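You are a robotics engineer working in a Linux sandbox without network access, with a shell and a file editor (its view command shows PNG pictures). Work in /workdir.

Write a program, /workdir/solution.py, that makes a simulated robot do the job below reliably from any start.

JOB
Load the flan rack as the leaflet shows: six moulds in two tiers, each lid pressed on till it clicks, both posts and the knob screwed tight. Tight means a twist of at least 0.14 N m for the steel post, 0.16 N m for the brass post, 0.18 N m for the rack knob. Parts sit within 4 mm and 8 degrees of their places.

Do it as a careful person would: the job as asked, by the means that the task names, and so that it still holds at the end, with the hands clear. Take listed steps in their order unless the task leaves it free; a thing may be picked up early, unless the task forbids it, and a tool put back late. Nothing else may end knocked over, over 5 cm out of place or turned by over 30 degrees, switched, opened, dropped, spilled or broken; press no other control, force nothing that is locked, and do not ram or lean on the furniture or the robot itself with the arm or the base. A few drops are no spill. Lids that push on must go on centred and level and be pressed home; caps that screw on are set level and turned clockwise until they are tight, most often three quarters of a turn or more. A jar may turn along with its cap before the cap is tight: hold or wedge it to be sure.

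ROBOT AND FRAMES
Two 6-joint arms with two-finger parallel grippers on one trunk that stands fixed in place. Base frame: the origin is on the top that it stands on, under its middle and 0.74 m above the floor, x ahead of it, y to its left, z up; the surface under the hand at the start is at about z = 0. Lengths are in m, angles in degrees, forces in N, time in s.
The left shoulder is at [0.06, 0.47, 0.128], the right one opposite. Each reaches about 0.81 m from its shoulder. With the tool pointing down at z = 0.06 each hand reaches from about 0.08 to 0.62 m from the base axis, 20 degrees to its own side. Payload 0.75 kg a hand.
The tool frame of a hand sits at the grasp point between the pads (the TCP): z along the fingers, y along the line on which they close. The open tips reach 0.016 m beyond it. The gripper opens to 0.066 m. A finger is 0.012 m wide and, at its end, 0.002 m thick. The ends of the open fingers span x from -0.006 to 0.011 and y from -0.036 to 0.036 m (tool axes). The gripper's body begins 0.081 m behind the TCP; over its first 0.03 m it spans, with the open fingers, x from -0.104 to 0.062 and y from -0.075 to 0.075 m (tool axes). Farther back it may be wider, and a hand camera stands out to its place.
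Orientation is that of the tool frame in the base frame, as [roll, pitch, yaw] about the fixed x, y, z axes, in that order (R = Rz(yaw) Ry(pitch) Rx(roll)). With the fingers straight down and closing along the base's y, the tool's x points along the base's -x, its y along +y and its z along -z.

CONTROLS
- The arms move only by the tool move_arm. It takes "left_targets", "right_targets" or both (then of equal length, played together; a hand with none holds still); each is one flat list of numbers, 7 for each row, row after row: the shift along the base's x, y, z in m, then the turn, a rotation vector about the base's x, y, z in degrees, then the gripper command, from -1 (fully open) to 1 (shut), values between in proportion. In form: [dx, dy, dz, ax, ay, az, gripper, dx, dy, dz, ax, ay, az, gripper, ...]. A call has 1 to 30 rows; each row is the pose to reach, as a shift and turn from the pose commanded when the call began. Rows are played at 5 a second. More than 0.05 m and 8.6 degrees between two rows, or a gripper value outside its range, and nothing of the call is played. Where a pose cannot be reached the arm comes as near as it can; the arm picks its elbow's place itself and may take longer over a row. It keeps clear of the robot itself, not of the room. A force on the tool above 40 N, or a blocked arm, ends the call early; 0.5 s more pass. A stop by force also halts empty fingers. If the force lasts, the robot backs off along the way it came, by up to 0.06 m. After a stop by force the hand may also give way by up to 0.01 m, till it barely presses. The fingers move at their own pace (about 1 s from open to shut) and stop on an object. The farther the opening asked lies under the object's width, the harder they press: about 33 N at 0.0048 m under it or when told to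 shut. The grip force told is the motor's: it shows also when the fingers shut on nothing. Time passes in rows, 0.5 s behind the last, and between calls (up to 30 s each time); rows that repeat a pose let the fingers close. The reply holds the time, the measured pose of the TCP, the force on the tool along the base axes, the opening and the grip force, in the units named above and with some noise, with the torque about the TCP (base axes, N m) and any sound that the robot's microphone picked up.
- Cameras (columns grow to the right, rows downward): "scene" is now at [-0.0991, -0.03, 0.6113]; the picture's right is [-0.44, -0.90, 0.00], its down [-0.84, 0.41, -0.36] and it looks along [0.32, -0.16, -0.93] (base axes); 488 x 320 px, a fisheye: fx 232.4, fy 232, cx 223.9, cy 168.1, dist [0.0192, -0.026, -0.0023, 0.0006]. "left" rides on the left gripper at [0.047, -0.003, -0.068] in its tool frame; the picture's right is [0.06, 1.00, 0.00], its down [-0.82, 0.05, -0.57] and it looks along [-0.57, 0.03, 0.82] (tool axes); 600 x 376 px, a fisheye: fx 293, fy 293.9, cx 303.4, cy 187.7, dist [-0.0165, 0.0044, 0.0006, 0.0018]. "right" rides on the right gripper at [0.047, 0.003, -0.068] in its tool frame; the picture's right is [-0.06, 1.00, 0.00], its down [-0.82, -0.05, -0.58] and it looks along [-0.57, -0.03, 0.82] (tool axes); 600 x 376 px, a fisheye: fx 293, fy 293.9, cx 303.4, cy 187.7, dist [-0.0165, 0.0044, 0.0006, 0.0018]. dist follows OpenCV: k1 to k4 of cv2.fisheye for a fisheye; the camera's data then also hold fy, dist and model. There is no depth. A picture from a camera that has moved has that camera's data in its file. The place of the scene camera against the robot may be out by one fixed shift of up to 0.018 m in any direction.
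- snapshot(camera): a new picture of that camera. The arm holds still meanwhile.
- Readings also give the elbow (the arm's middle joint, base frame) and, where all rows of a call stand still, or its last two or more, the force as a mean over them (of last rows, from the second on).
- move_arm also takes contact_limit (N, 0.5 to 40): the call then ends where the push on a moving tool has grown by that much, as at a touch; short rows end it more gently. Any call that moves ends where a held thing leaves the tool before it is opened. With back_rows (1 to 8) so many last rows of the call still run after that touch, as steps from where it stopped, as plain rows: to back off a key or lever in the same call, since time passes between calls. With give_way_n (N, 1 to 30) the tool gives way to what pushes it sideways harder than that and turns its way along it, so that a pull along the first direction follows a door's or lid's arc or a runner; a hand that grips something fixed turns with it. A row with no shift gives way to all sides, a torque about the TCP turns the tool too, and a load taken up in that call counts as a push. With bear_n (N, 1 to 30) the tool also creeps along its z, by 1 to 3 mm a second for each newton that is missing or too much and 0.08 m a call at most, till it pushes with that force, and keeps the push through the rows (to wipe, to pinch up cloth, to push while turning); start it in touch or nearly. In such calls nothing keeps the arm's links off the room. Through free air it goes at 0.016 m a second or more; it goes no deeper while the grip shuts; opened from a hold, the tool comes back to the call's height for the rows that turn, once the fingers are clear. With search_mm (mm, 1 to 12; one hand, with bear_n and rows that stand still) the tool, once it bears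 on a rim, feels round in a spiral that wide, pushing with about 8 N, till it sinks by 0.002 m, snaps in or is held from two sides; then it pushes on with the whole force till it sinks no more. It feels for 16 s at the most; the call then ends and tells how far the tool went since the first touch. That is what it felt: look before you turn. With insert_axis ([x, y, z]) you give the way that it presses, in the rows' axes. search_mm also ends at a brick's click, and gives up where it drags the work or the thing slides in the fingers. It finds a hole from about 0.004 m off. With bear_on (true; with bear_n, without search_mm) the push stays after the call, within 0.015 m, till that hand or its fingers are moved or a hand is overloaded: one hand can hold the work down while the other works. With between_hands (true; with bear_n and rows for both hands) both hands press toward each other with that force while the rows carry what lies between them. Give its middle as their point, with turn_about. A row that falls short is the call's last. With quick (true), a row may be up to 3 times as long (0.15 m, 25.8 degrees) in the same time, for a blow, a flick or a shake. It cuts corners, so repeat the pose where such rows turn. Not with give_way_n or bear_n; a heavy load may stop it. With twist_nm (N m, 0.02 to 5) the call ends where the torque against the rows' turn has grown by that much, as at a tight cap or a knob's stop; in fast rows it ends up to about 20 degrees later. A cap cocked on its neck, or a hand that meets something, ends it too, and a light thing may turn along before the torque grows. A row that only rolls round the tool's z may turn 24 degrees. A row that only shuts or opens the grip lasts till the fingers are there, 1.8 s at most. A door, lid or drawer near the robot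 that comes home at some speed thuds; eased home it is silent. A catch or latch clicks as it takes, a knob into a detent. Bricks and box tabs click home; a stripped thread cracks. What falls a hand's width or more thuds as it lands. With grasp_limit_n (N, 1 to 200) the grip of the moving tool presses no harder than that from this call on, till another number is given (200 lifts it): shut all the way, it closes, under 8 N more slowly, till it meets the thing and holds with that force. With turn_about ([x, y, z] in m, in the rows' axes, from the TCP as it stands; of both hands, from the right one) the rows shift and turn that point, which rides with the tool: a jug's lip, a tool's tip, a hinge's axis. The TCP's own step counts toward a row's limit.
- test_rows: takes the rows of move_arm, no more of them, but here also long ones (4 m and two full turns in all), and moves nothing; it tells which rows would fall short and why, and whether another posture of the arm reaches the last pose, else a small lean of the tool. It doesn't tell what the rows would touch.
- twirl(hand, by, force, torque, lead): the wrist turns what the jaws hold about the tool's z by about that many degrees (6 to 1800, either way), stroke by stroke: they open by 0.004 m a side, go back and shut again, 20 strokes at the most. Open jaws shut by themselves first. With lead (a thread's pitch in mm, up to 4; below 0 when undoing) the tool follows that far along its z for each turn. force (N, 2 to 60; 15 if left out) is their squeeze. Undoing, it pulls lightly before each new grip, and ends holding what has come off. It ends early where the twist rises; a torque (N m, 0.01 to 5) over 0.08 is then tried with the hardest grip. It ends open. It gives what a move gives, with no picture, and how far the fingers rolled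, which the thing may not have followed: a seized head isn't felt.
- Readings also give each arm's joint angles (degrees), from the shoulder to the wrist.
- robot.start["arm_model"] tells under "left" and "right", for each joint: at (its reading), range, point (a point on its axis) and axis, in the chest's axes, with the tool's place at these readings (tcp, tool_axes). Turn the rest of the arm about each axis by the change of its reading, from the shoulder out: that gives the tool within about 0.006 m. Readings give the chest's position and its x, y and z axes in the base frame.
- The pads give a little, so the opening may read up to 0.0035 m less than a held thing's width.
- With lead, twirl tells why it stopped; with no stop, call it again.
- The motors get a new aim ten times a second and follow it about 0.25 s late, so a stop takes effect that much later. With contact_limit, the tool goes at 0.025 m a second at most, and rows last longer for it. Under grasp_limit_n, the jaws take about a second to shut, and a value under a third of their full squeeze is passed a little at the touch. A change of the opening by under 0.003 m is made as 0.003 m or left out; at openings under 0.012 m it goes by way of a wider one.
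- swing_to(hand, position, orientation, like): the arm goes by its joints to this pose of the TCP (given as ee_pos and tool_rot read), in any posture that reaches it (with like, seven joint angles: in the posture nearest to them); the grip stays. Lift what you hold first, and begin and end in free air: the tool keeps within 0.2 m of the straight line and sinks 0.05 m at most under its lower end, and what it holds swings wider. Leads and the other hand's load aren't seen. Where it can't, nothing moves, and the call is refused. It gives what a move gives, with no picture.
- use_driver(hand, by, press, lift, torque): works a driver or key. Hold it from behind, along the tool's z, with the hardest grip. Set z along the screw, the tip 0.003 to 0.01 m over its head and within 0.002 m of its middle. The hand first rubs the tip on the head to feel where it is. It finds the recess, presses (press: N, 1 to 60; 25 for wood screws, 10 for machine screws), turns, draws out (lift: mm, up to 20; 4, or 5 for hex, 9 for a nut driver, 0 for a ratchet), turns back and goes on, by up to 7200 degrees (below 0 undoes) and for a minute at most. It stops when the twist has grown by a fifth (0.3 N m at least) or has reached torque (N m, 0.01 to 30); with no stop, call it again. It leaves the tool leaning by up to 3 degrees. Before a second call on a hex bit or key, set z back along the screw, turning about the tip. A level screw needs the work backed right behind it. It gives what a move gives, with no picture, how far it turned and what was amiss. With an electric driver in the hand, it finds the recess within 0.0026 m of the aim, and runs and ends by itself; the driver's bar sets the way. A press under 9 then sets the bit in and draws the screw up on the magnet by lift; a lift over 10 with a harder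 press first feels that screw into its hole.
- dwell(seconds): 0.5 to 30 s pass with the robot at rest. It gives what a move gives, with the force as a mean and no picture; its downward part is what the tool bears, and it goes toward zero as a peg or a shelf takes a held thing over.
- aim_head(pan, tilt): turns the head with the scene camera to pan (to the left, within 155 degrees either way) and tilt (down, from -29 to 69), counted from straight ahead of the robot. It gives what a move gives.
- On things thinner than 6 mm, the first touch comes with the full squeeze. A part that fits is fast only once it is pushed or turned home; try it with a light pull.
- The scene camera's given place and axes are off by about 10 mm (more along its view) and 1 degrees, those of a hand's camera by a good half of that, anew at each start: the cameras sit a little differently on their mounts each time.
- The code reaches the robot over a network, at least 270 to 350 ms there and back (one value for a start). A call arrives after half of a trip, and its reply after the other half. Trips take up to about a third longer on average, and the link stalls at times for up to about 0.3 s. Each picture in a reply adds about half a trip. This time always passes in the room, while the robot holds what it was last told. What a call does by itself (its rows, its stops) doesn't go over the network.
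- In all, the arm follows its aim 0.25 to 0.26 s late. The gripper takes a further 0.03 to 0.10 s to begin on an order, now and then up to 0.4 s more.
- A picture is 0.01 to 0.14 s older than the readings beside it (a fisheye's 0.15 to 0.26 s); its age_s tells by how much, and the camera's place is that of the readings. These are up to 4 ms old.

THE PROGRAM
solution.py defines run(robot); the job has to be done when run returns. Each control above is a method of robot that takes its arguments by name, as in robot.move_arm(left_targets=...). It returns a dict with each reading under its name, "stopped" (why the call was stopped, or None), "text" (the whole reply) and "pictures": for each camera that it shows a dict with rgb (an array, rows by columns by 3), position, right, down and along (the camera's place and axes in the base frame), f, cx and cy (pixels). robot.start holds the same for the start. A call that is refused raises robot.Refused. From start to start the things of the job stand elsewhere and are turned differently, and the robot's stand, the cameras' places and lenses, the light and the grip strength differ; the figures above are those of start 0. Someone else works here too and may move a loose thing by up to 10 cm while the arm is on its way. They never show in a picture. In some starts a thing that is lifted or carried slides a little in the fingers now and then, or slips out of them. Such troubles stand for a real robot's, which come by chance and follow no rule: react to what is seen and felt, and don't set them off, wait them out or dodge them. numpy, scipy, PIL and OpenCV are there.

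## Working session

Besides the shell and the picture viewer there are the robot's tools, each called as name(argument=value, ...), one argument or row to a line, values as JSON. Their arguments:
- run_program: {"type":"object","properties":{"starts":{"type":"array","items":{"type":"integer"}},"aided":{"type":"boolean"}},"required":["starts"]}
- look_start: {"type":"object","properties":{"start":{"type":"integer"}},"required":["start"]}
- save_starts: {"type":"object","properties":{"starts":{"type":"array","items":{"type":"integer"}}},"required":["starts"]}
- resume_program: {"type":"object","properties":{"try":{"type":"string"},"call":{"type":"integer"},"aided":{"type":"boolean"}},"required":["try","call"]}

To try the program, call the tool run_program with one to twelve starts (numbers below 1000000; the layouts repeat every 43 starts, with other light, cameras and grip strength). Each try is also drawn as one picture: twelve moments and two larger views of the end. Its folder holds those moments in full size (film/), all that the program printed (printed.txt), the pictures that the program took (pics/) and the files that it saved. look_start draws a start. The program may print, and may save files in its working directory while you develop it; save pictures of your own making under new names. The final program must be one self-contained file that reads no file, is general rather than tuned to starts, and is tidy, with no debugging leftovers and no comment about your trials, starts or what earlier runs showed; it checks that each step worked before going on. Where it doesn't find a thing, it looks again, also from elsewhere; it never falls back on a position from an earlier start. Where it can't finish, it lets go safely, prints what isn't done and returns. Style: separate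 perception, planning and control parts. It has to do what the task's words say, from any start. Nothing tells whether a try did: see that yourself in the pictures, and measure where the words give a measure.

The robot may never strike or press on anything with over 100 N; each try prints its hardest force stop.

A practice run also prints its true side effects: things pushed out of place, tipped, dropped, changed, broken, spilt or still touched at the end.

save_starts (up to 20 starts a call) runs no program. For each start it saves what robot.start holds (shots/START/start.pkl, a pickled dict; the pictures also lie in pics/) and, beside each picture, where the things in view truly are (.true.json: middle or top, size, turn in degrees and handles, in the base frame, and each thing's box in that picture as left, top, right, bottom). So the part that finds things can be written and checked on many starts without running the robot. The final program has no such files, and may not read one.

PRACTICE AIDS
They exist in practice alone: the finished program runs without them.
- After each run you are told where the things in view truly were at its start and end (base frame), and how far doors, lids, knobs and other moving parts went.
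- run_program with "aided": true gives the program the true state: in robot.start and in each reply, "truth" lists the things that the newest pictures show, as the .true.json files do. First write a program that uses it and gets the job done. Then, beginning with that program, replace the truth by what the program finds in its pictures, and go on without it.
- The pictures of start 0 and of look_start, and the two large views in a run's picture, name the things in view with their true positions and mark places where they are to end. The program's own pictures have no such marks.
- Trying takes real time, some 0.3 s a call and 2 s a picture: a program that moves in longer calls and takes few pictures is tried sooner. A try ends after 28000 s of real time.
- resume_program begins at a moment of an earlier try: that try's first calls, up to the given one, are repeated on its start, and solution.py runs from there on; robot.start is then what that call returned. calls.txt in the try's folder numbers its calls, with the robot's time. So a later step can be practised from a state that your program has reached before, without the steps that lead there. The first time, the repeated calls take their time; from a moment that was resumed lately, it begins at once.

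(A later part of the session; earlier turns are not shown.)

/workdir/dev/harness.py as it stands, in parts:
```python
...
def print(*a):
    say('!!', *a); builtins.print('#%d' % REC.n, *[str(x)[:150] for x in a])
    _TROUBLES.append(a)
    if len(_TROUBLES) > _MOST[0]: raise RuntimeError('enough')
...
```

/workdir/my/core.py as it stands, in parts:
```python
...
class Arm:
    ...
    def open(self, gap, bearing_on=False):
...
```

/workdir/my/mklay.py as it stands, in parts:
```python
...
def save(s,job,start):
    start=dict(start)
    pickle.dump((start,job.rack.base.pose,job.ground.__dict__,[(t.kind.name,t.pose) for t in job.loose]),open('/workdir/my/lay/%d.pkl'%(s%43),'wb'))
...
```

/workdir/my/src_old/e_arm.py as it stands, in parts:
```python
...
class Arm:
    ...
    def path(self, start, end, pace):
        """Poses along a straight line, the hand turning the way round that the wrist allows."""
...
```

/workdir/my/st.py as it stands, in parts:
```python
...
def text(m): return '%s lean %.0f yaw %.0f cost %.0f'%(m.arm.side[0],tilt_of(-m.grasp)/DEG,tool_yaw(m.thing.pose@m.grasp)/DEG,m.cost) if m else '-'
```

View /workdir/my/end048_0.png

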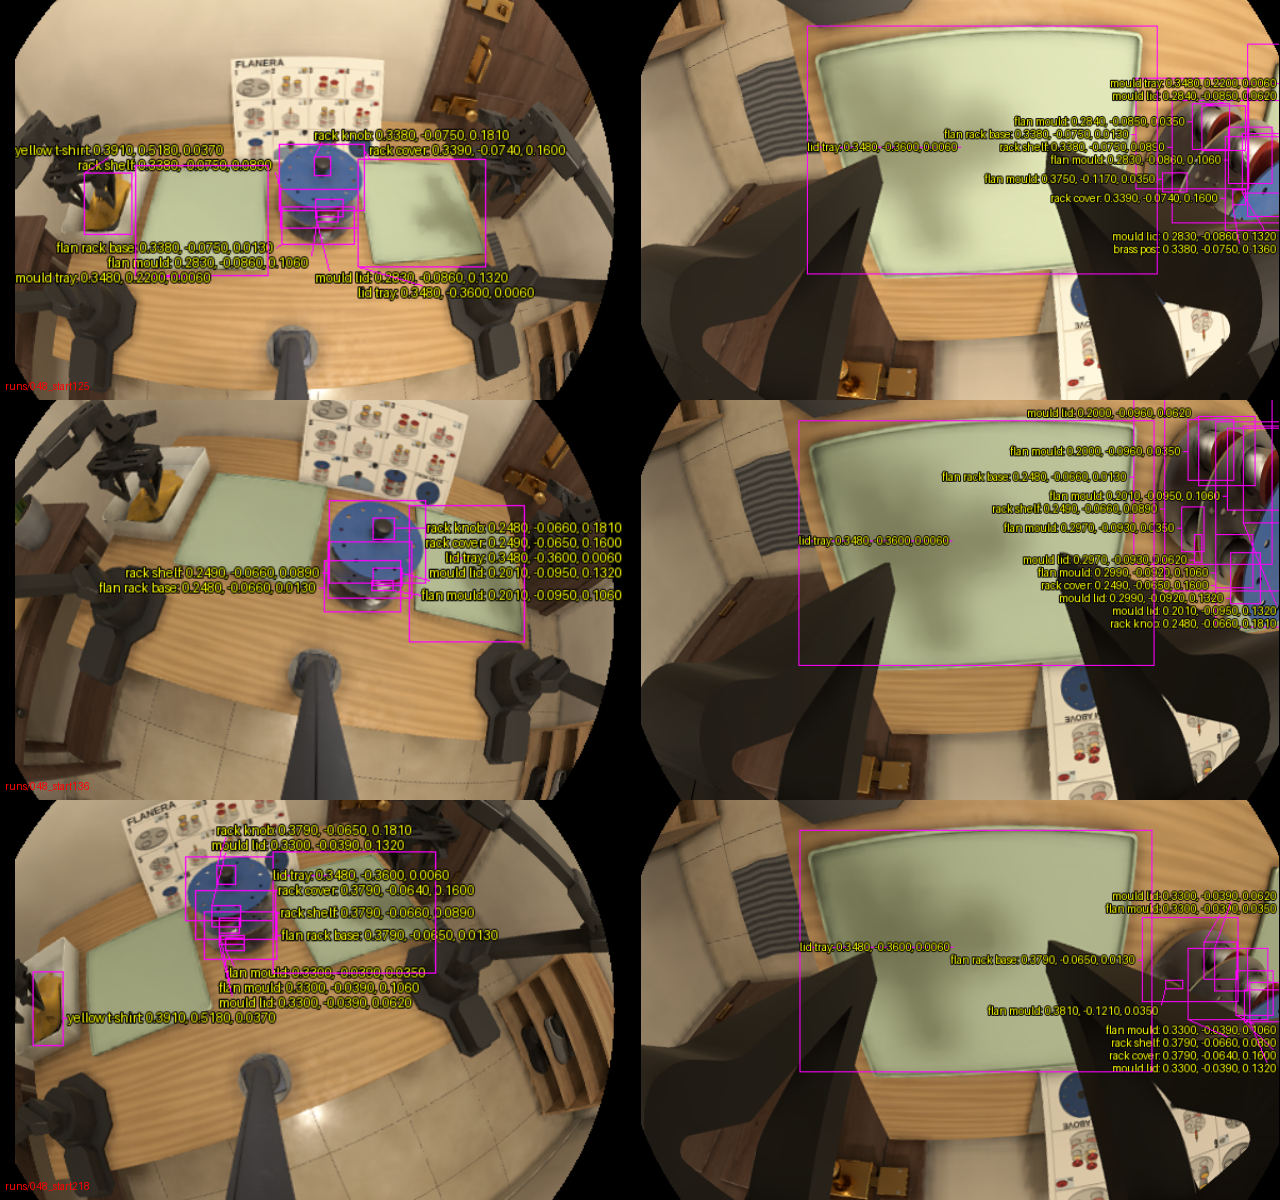

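View /workdir/my/end048_2.png

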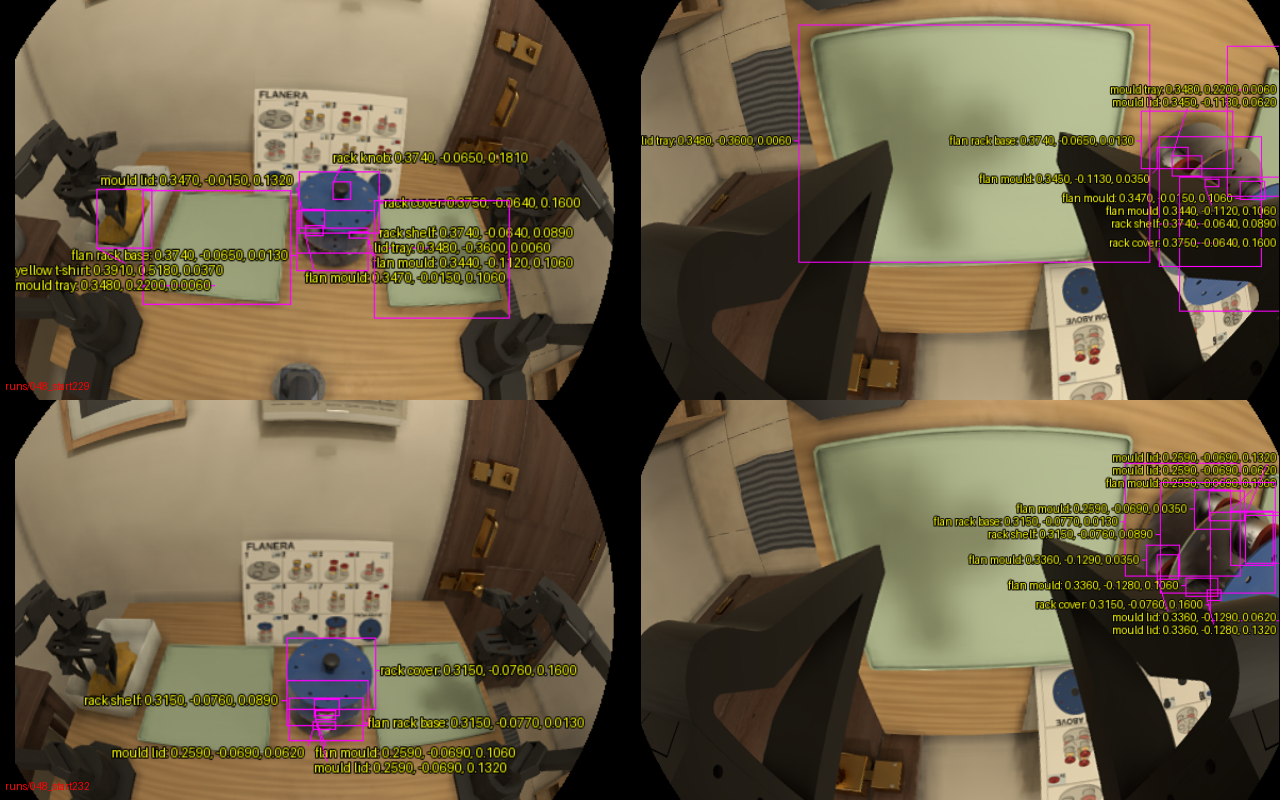

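View /workdir/my/end048_1.png

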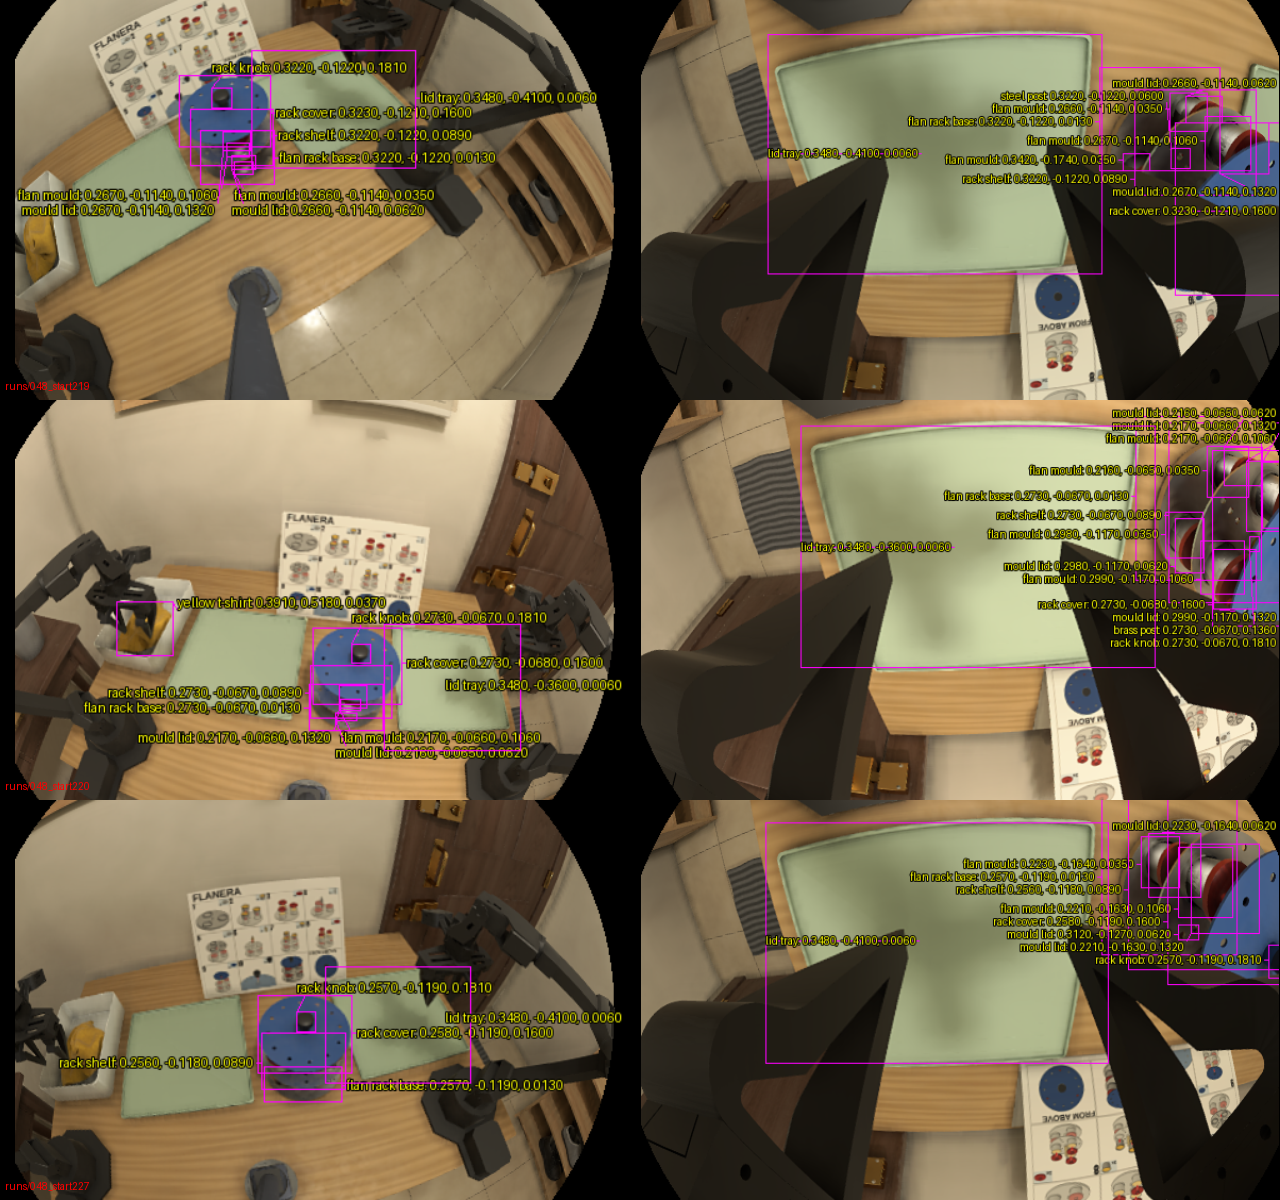

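View /workdir/my/end048_3.png

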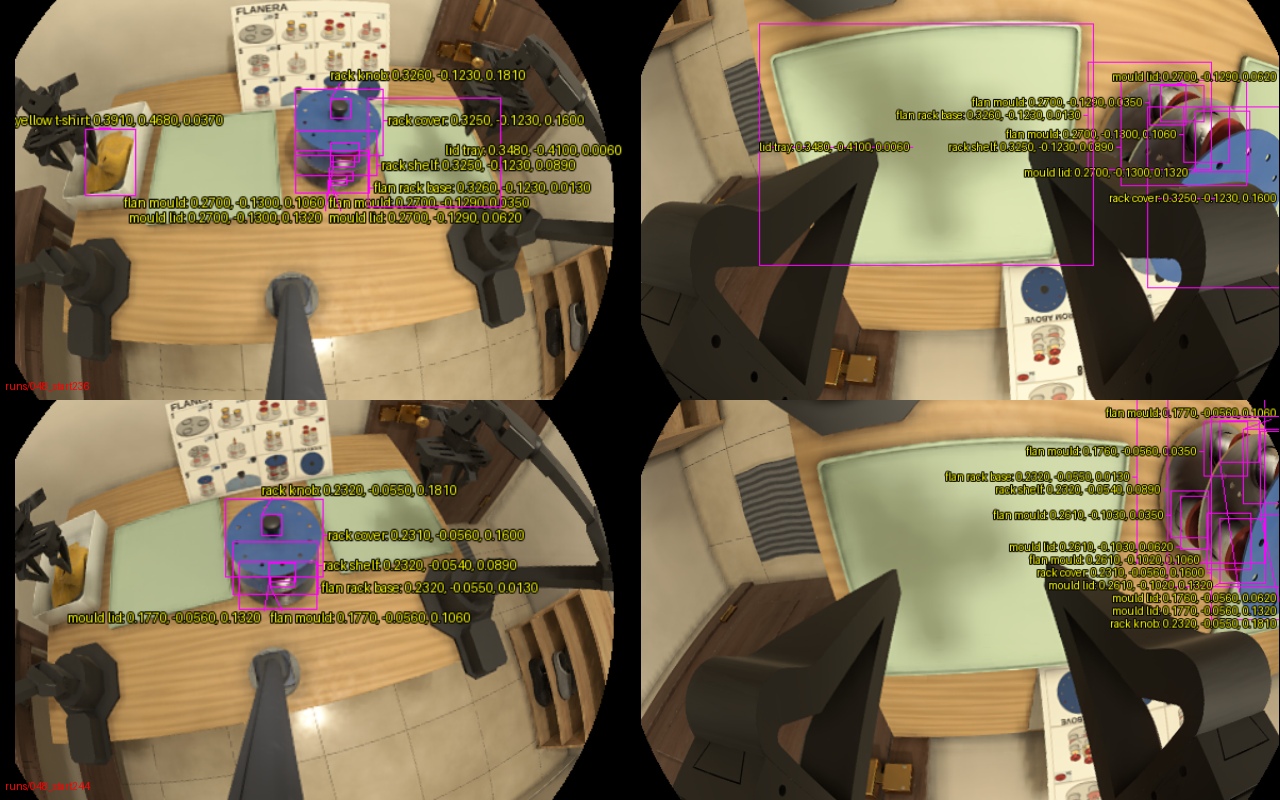

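View /workdir/runs/048_start125/film.png

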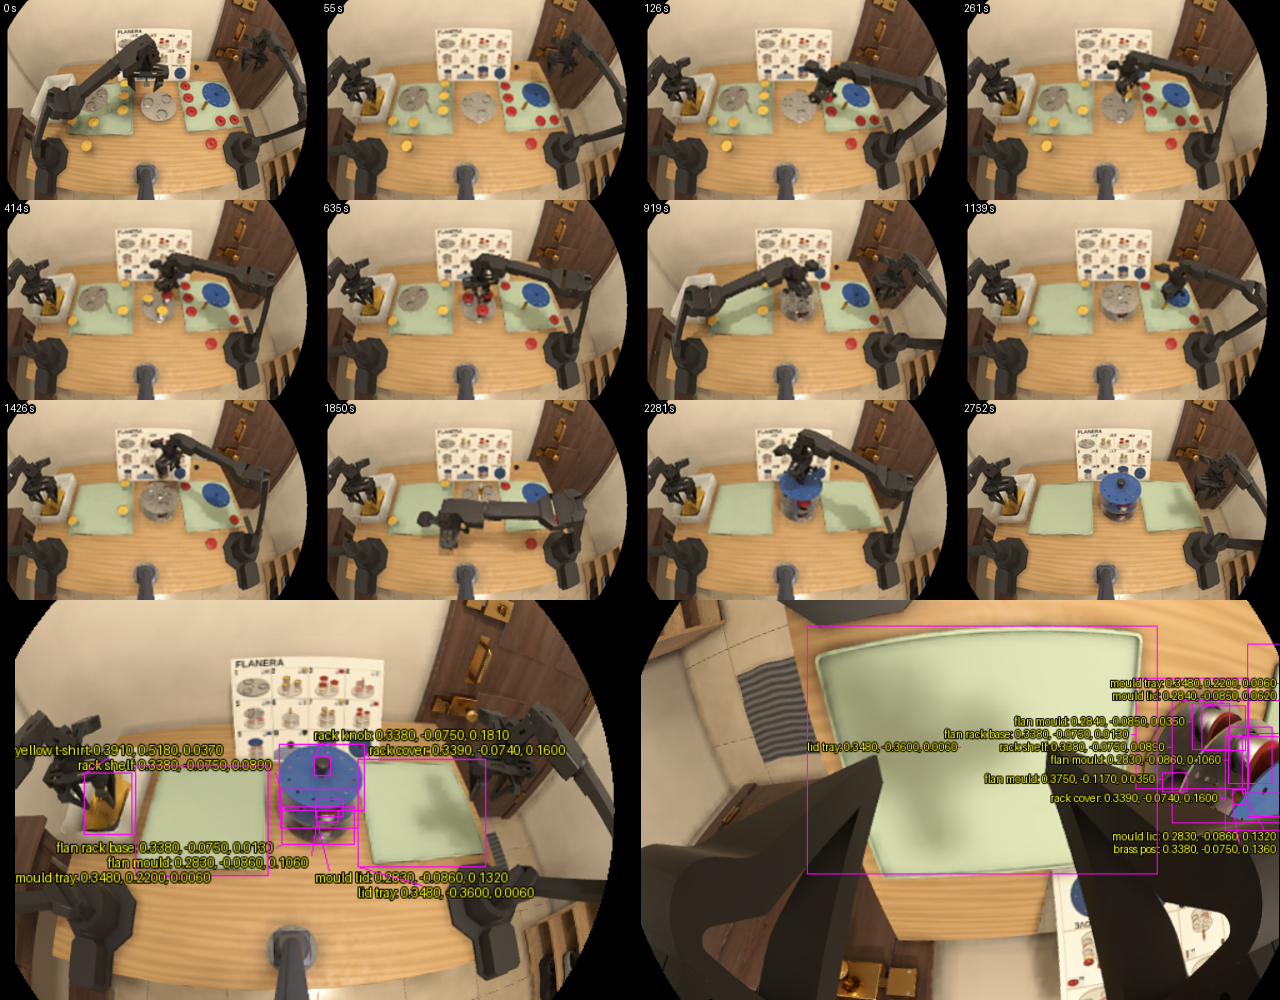

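```bash
cd /workdir; python3 -m py_compile solution.py && echo compiles; grep -nE "open\(|pickle|np\.load|imread|imwrite|\.save\(|truth|print\(" solution.py | head -20; grep -n "does not show on its stud" -B32 -A12 solution.py | sed -n 1,110p
```

```text
compiles
1891:    def open(self, gap, bearing_on=False):
2244:        arm.open(thing.kind.opening)
2340:        arm.open(LID.width + 6 * MM)
2452:        arm.open(thing.kind.width + THREAD_PLAY, bearing_on=True)
2511:            arm.open(kind.width + THREAD_PLAY)
2522:                arm.open(min(arm.gap + 14 * MM, FULL_GAP))
2563:                print('Trouble: %s.' % trouble)
2574:            print('Trouble: %s.' % trouble)
2581:        print('Not sure: %s.' % doubt)
2583:        print('Not done: %s.' % ', '.join(job.undone()))
2585:        print('All parts have been put on.' if job.doubts else 'The rack is loaded.')
2439-                self.doubts.append('a lid has clicked, but %s' % trouble)
2440-                self.clear_hands()
2441-                thing.pose = self.rack.base.pose @ seat
2442-        else:
2443-            self.release(arm, thing)
2444-            self.inspect(move, seat)
2445-        self.loose.remove(thing)
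2446-        self.rack.parts.append(thing)
2447-
2448-    # ---------------------------------------------------------------- screwing
2449-    def start_thread(self, arm, thing):
2450-        """Turn the part, which is still in the fingers, so that its thread takes, and let go of it."""
2451-        arm.swivel(arm.hold[:3, 3], min(arm.roll_left(1), 150 * DEG))
2452-        arm.open(thing.kind.width + THREAD_PLAY, bearing_on=True)
2453-
2454-    def back_to_thread(self, arm, thing):
2455-        """After a trouble, come over the part that is being screwed on. If it has gone, it is to be put on again."""
2456-        kind = thing.kind
2457-        arm.aim_fingers(kind.width + THREAD_PLAY)
2458-        tool = upright(thing.position) @ grasp_of(kind, arm.kin.azimuth(thing.position), 0)
2459-        self.travel(arm, raised(tool, kind.rest + kind.clear))
2460-        try:
2461-            self.see_thread(arm, thing, kind.rest / 2)
2462-        except Trouble:
2463-            self.rack.parts.remove(thing)
2464-            self.slack = None
2465-            raise
2466-
2467-    def see_thread(self, arm, thing, height):
2468-        """Look at the part that is being screwed on; gives its height over its seat."""
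2469-        fit = sight(arm.look(), thing.kind, raised(thing.pose, height), tilt=DEG)
2470-        if fit.support < SURE:
2471:            raise Trouble('the %s does not show on its stud' % thing.kind.name)
2472-        shift = (apply(fit.pose, thing.kind.tips * UP) - thing.position) * [1, 1, 0]
2473-        self.rack.move_to(pose(shift) @ self.rack.base.pose)
2474-        return fit.pose[2, 3] - thing.position[2]
2475-
2476-    def regrip(self, arm, thing, height, squeeze):
2477-        """Roll the open fingers back and take the part on the wrist's axis; gives its height over its seat."""
2478-        for share in (1 / 3, 1 / 2, 1):
2479-            arm.roll(-share * arm.roll_left(-1))
2480-            arm.idle_twists.append(-arm.twist)
2481-        height = self.see_thread(arm, thing, height)
2482-        arm.centre(raised(upright(thing.position) @ grasp_of(thing.kind, tool_yaw(arm.tool), 0), height))
2483-        arm.shut(squeeze)
```

```bash
cd /workdir; python3 - <<'E'
from PIL import Image, ImageDraw
import glob,os,re
d='runs/048_start125'
T={}
for l in open(d+'/calls.txt'):
    p=l.split()
    try: T[int(p[0])]=float(p[1])
    except: pass
print([l.strip() for l in open(d+'/calls.txt')][:3])
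fs=sorted(glob.glob(d+'/pics/*.png'),key=lambda f:int(os.path.basename(f).split('_')[0]))
sel=[(f,T.get(int(os.path.basename(f).split('_')[0]),-1)) for f in fs]
sel=[s for s in sel if 1120<=s[1]<=1720]
print(len(sel))
for k in range(0,len(sel),20):
    o=Image.new('RGB',(1600,1255))
    for i,(f,t) in enumerate(sel[k:k+20]):
        im=Image.open(f).convert('RGB').resize((400,251))
        ImageDraw.Draw(im).text((4,4),f"{os.path.basename(f)} {t:.0f}s",fill=(255,0,0))
        o.paste(im,(400*(i%4),251*(i//4)))
    o.save(f'my/b125_{k//20}.png')
E
ls my/b125_*
```

```text
['1 1.2 s swing_to', '2 2.2 s swing_to', '3 5.6 s move_arm']
79
my/b125_0.png
my/b125_1.png
my/b125_2.png
my/b125_3.png
```

View /workdir/my/b125_0.png

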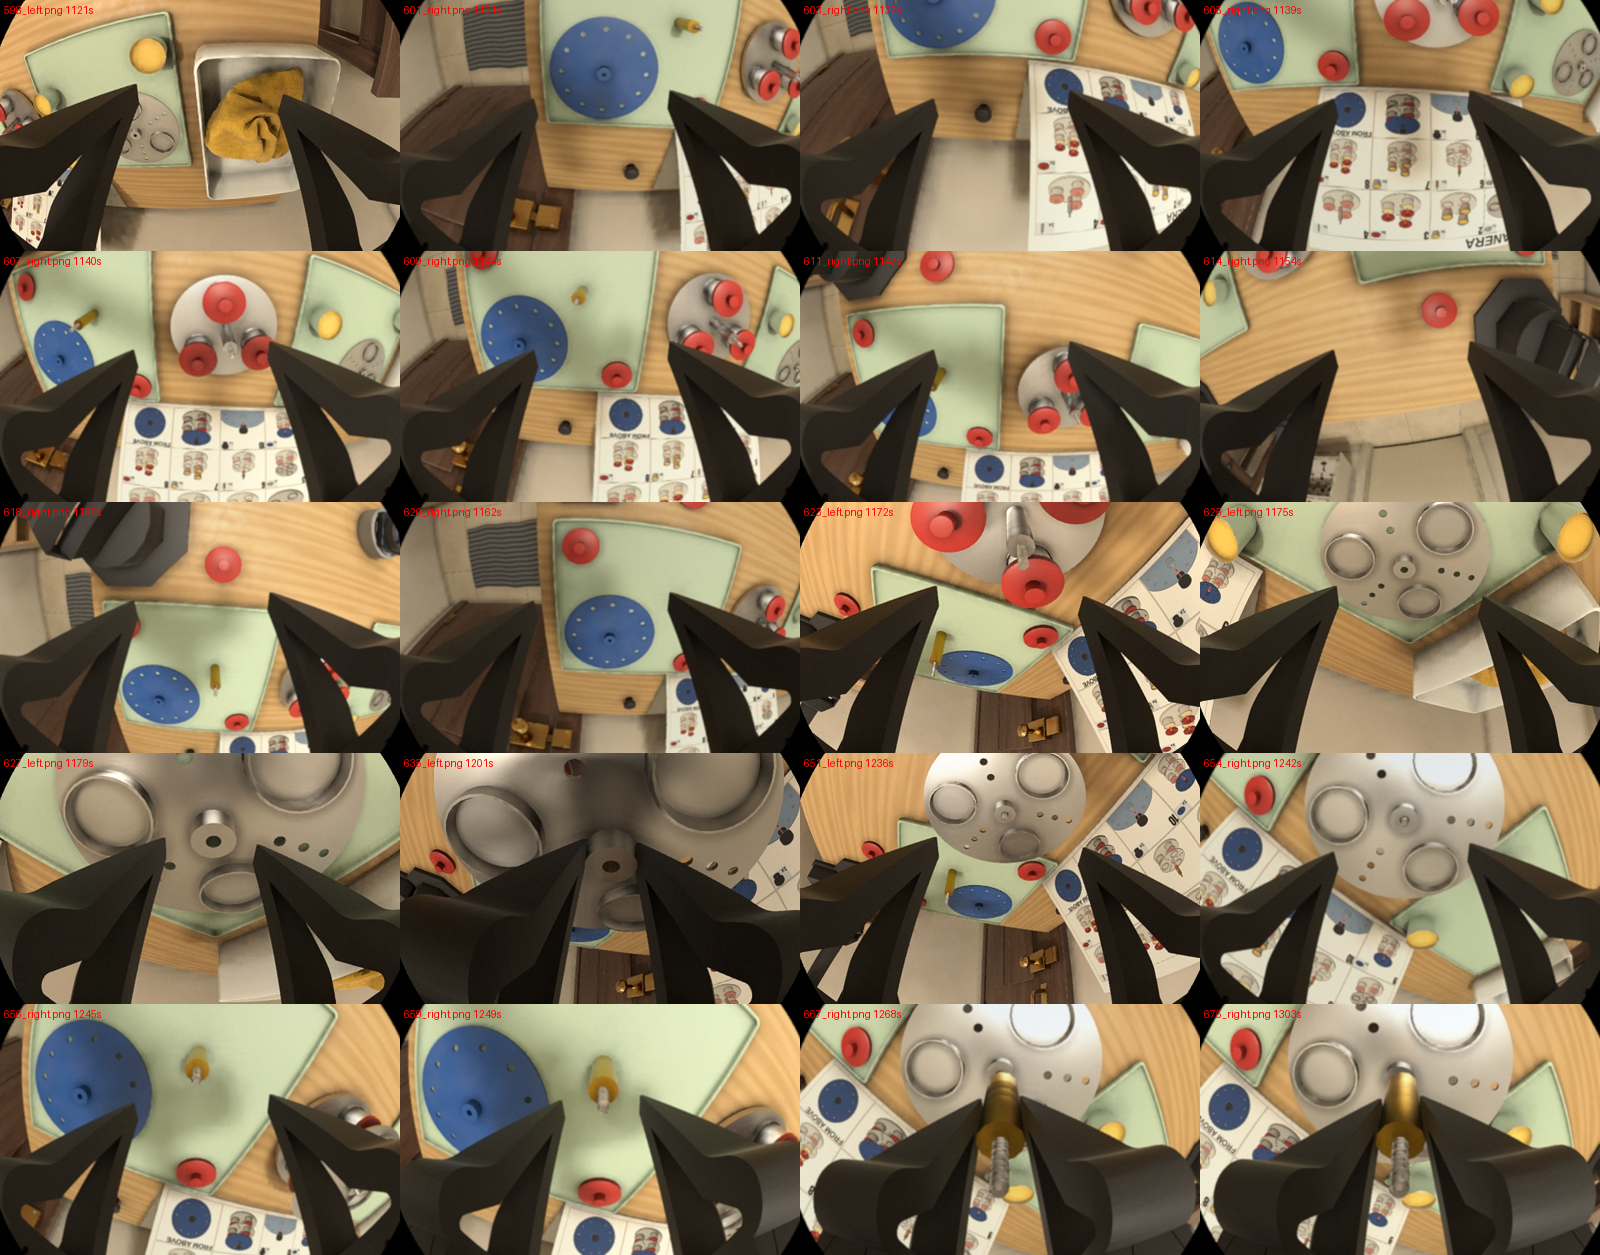

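View /workdir/my/b125_1.png

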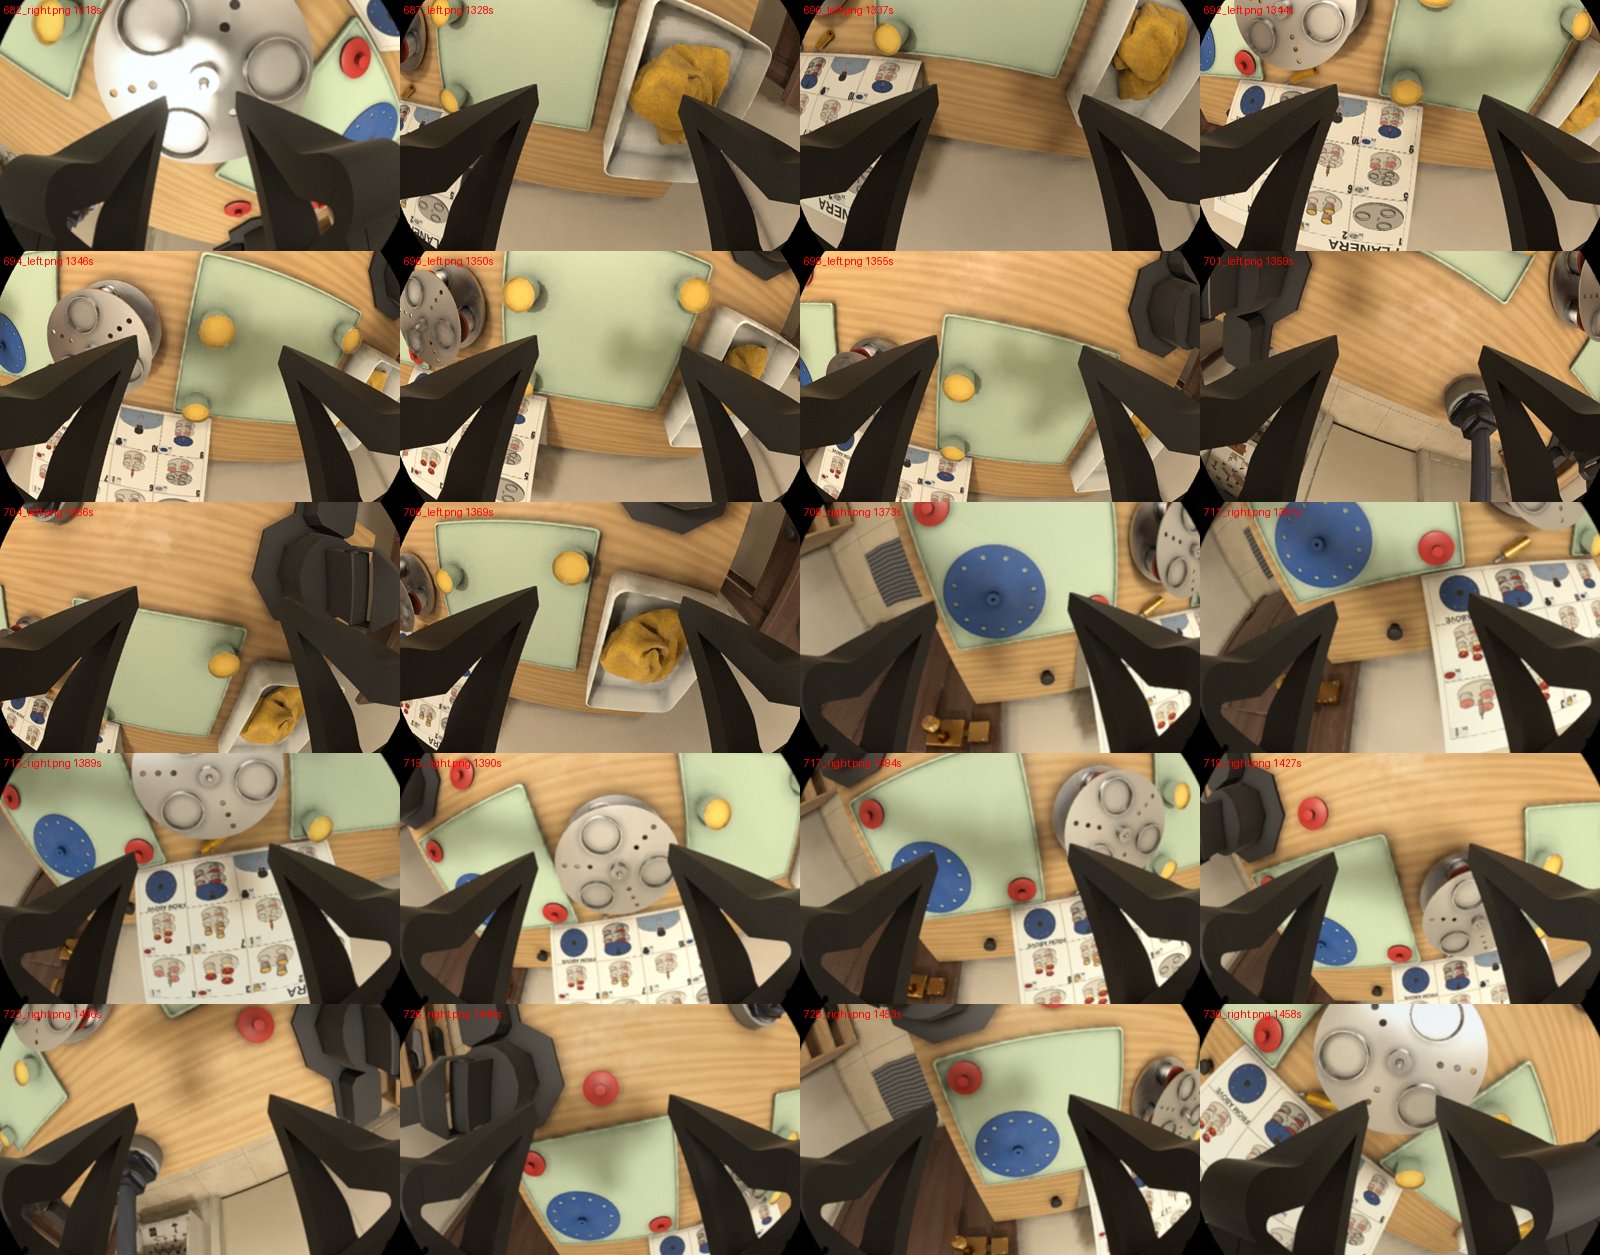

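View /workdir/my/b125_2.png

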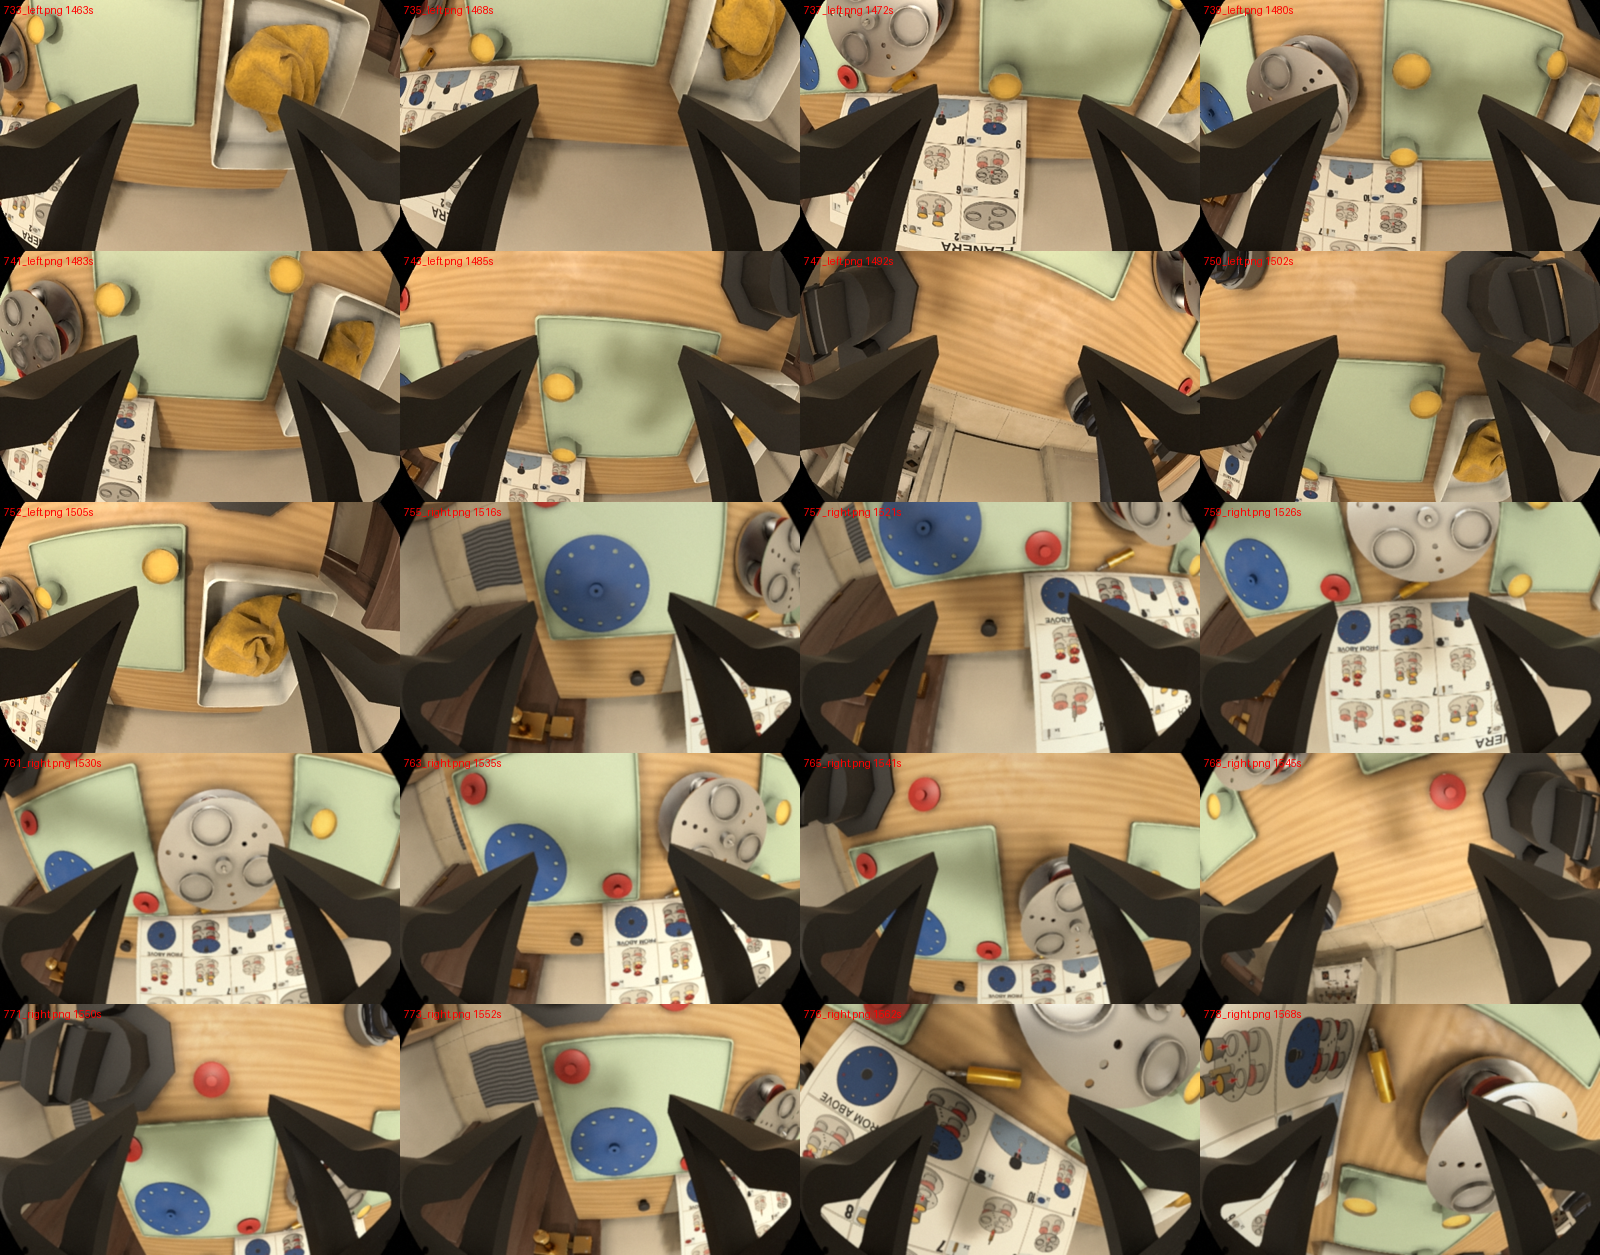

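View /workdir/my/b125_3.png

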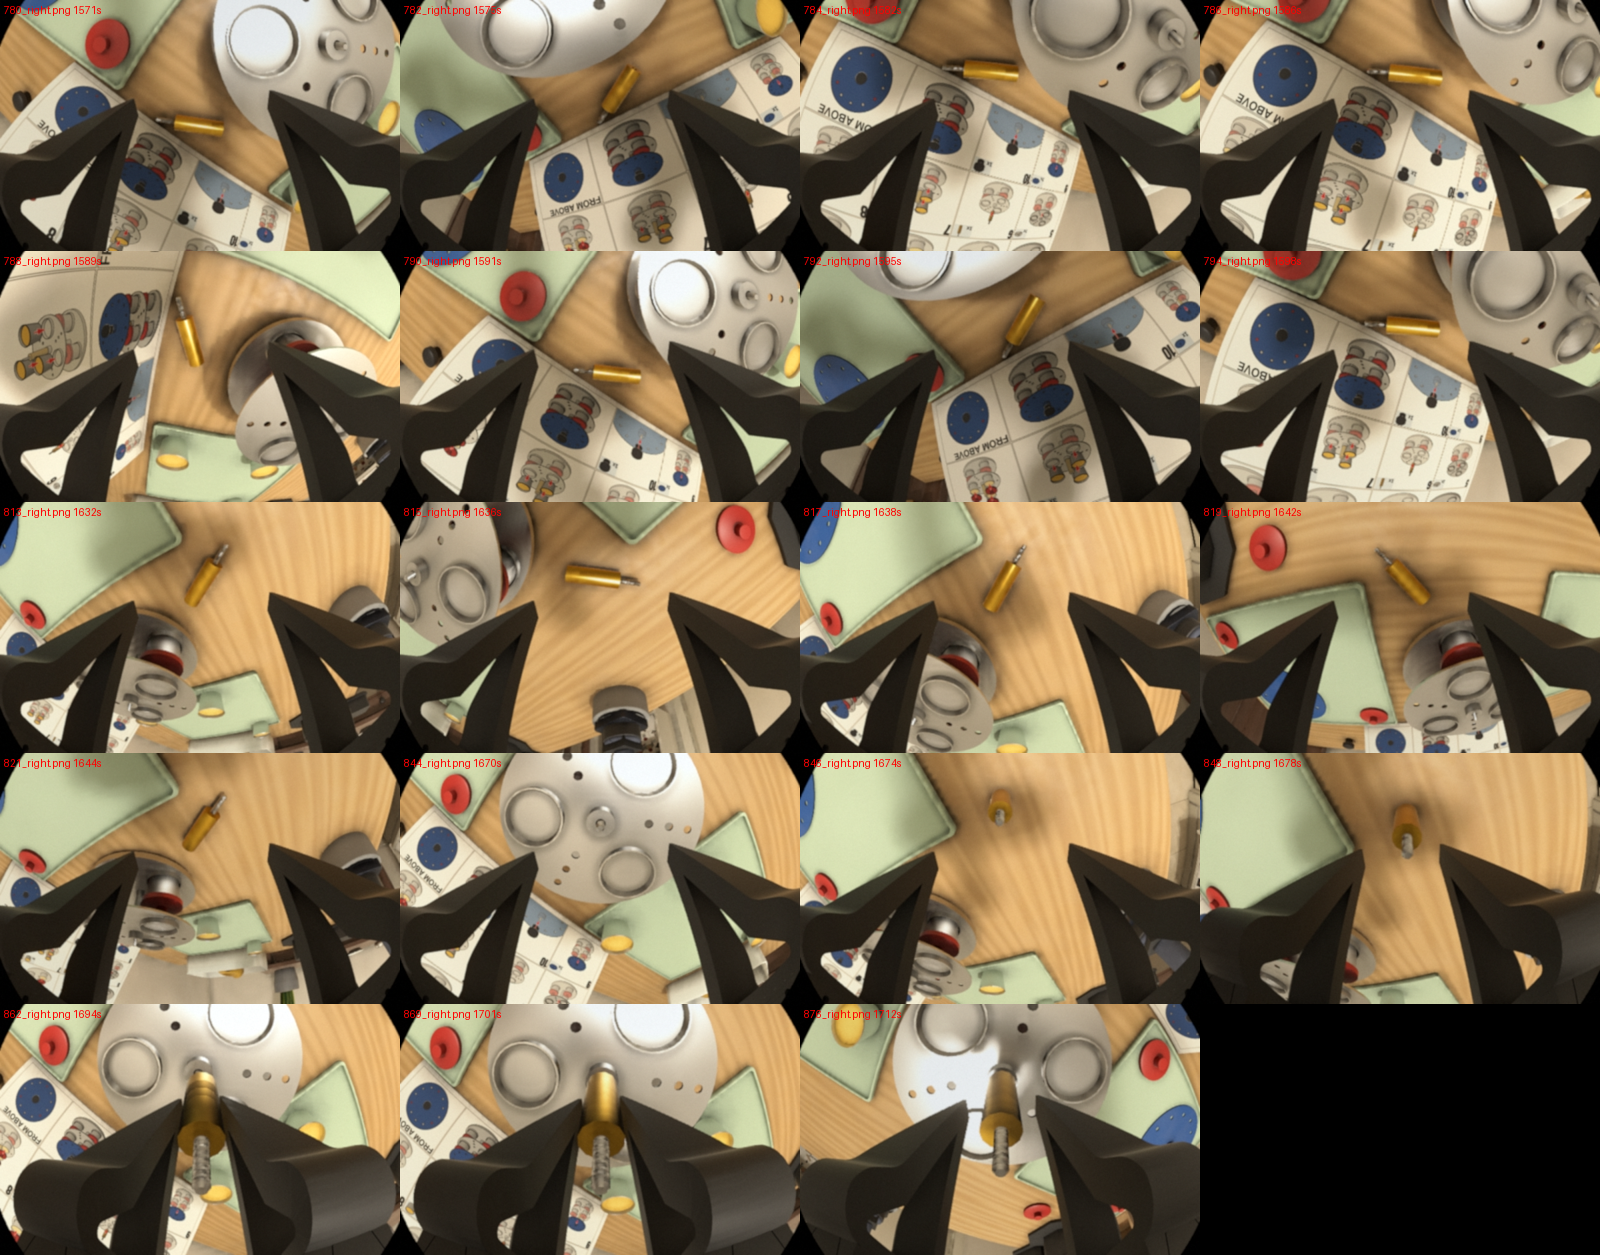

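```bash
cd /workdir; python3 - <<'E'
from PIL import Image, ImageDraw
import glob,os
d='runs/048_start232'
fs=sorted(glob.glob(d+'/pics/*.png'),key=lambda f:int(os.path.basename(f).split('_')[0]))
sel=fs[-48:]
o=Image.new('RGB',(1680,1408))
for i,f in enumerate(sel):
    im=Image.open(f).convert('RGB').resize((280,176))
    ImageDraw.Draw(im).text((4,4),os.path.basename(f),fill=(255,0,0))
    o.paste(im,(280*(i%6),176*(i//6)))
o.save('my/k232.png')
E
```

```text
(no output)
```

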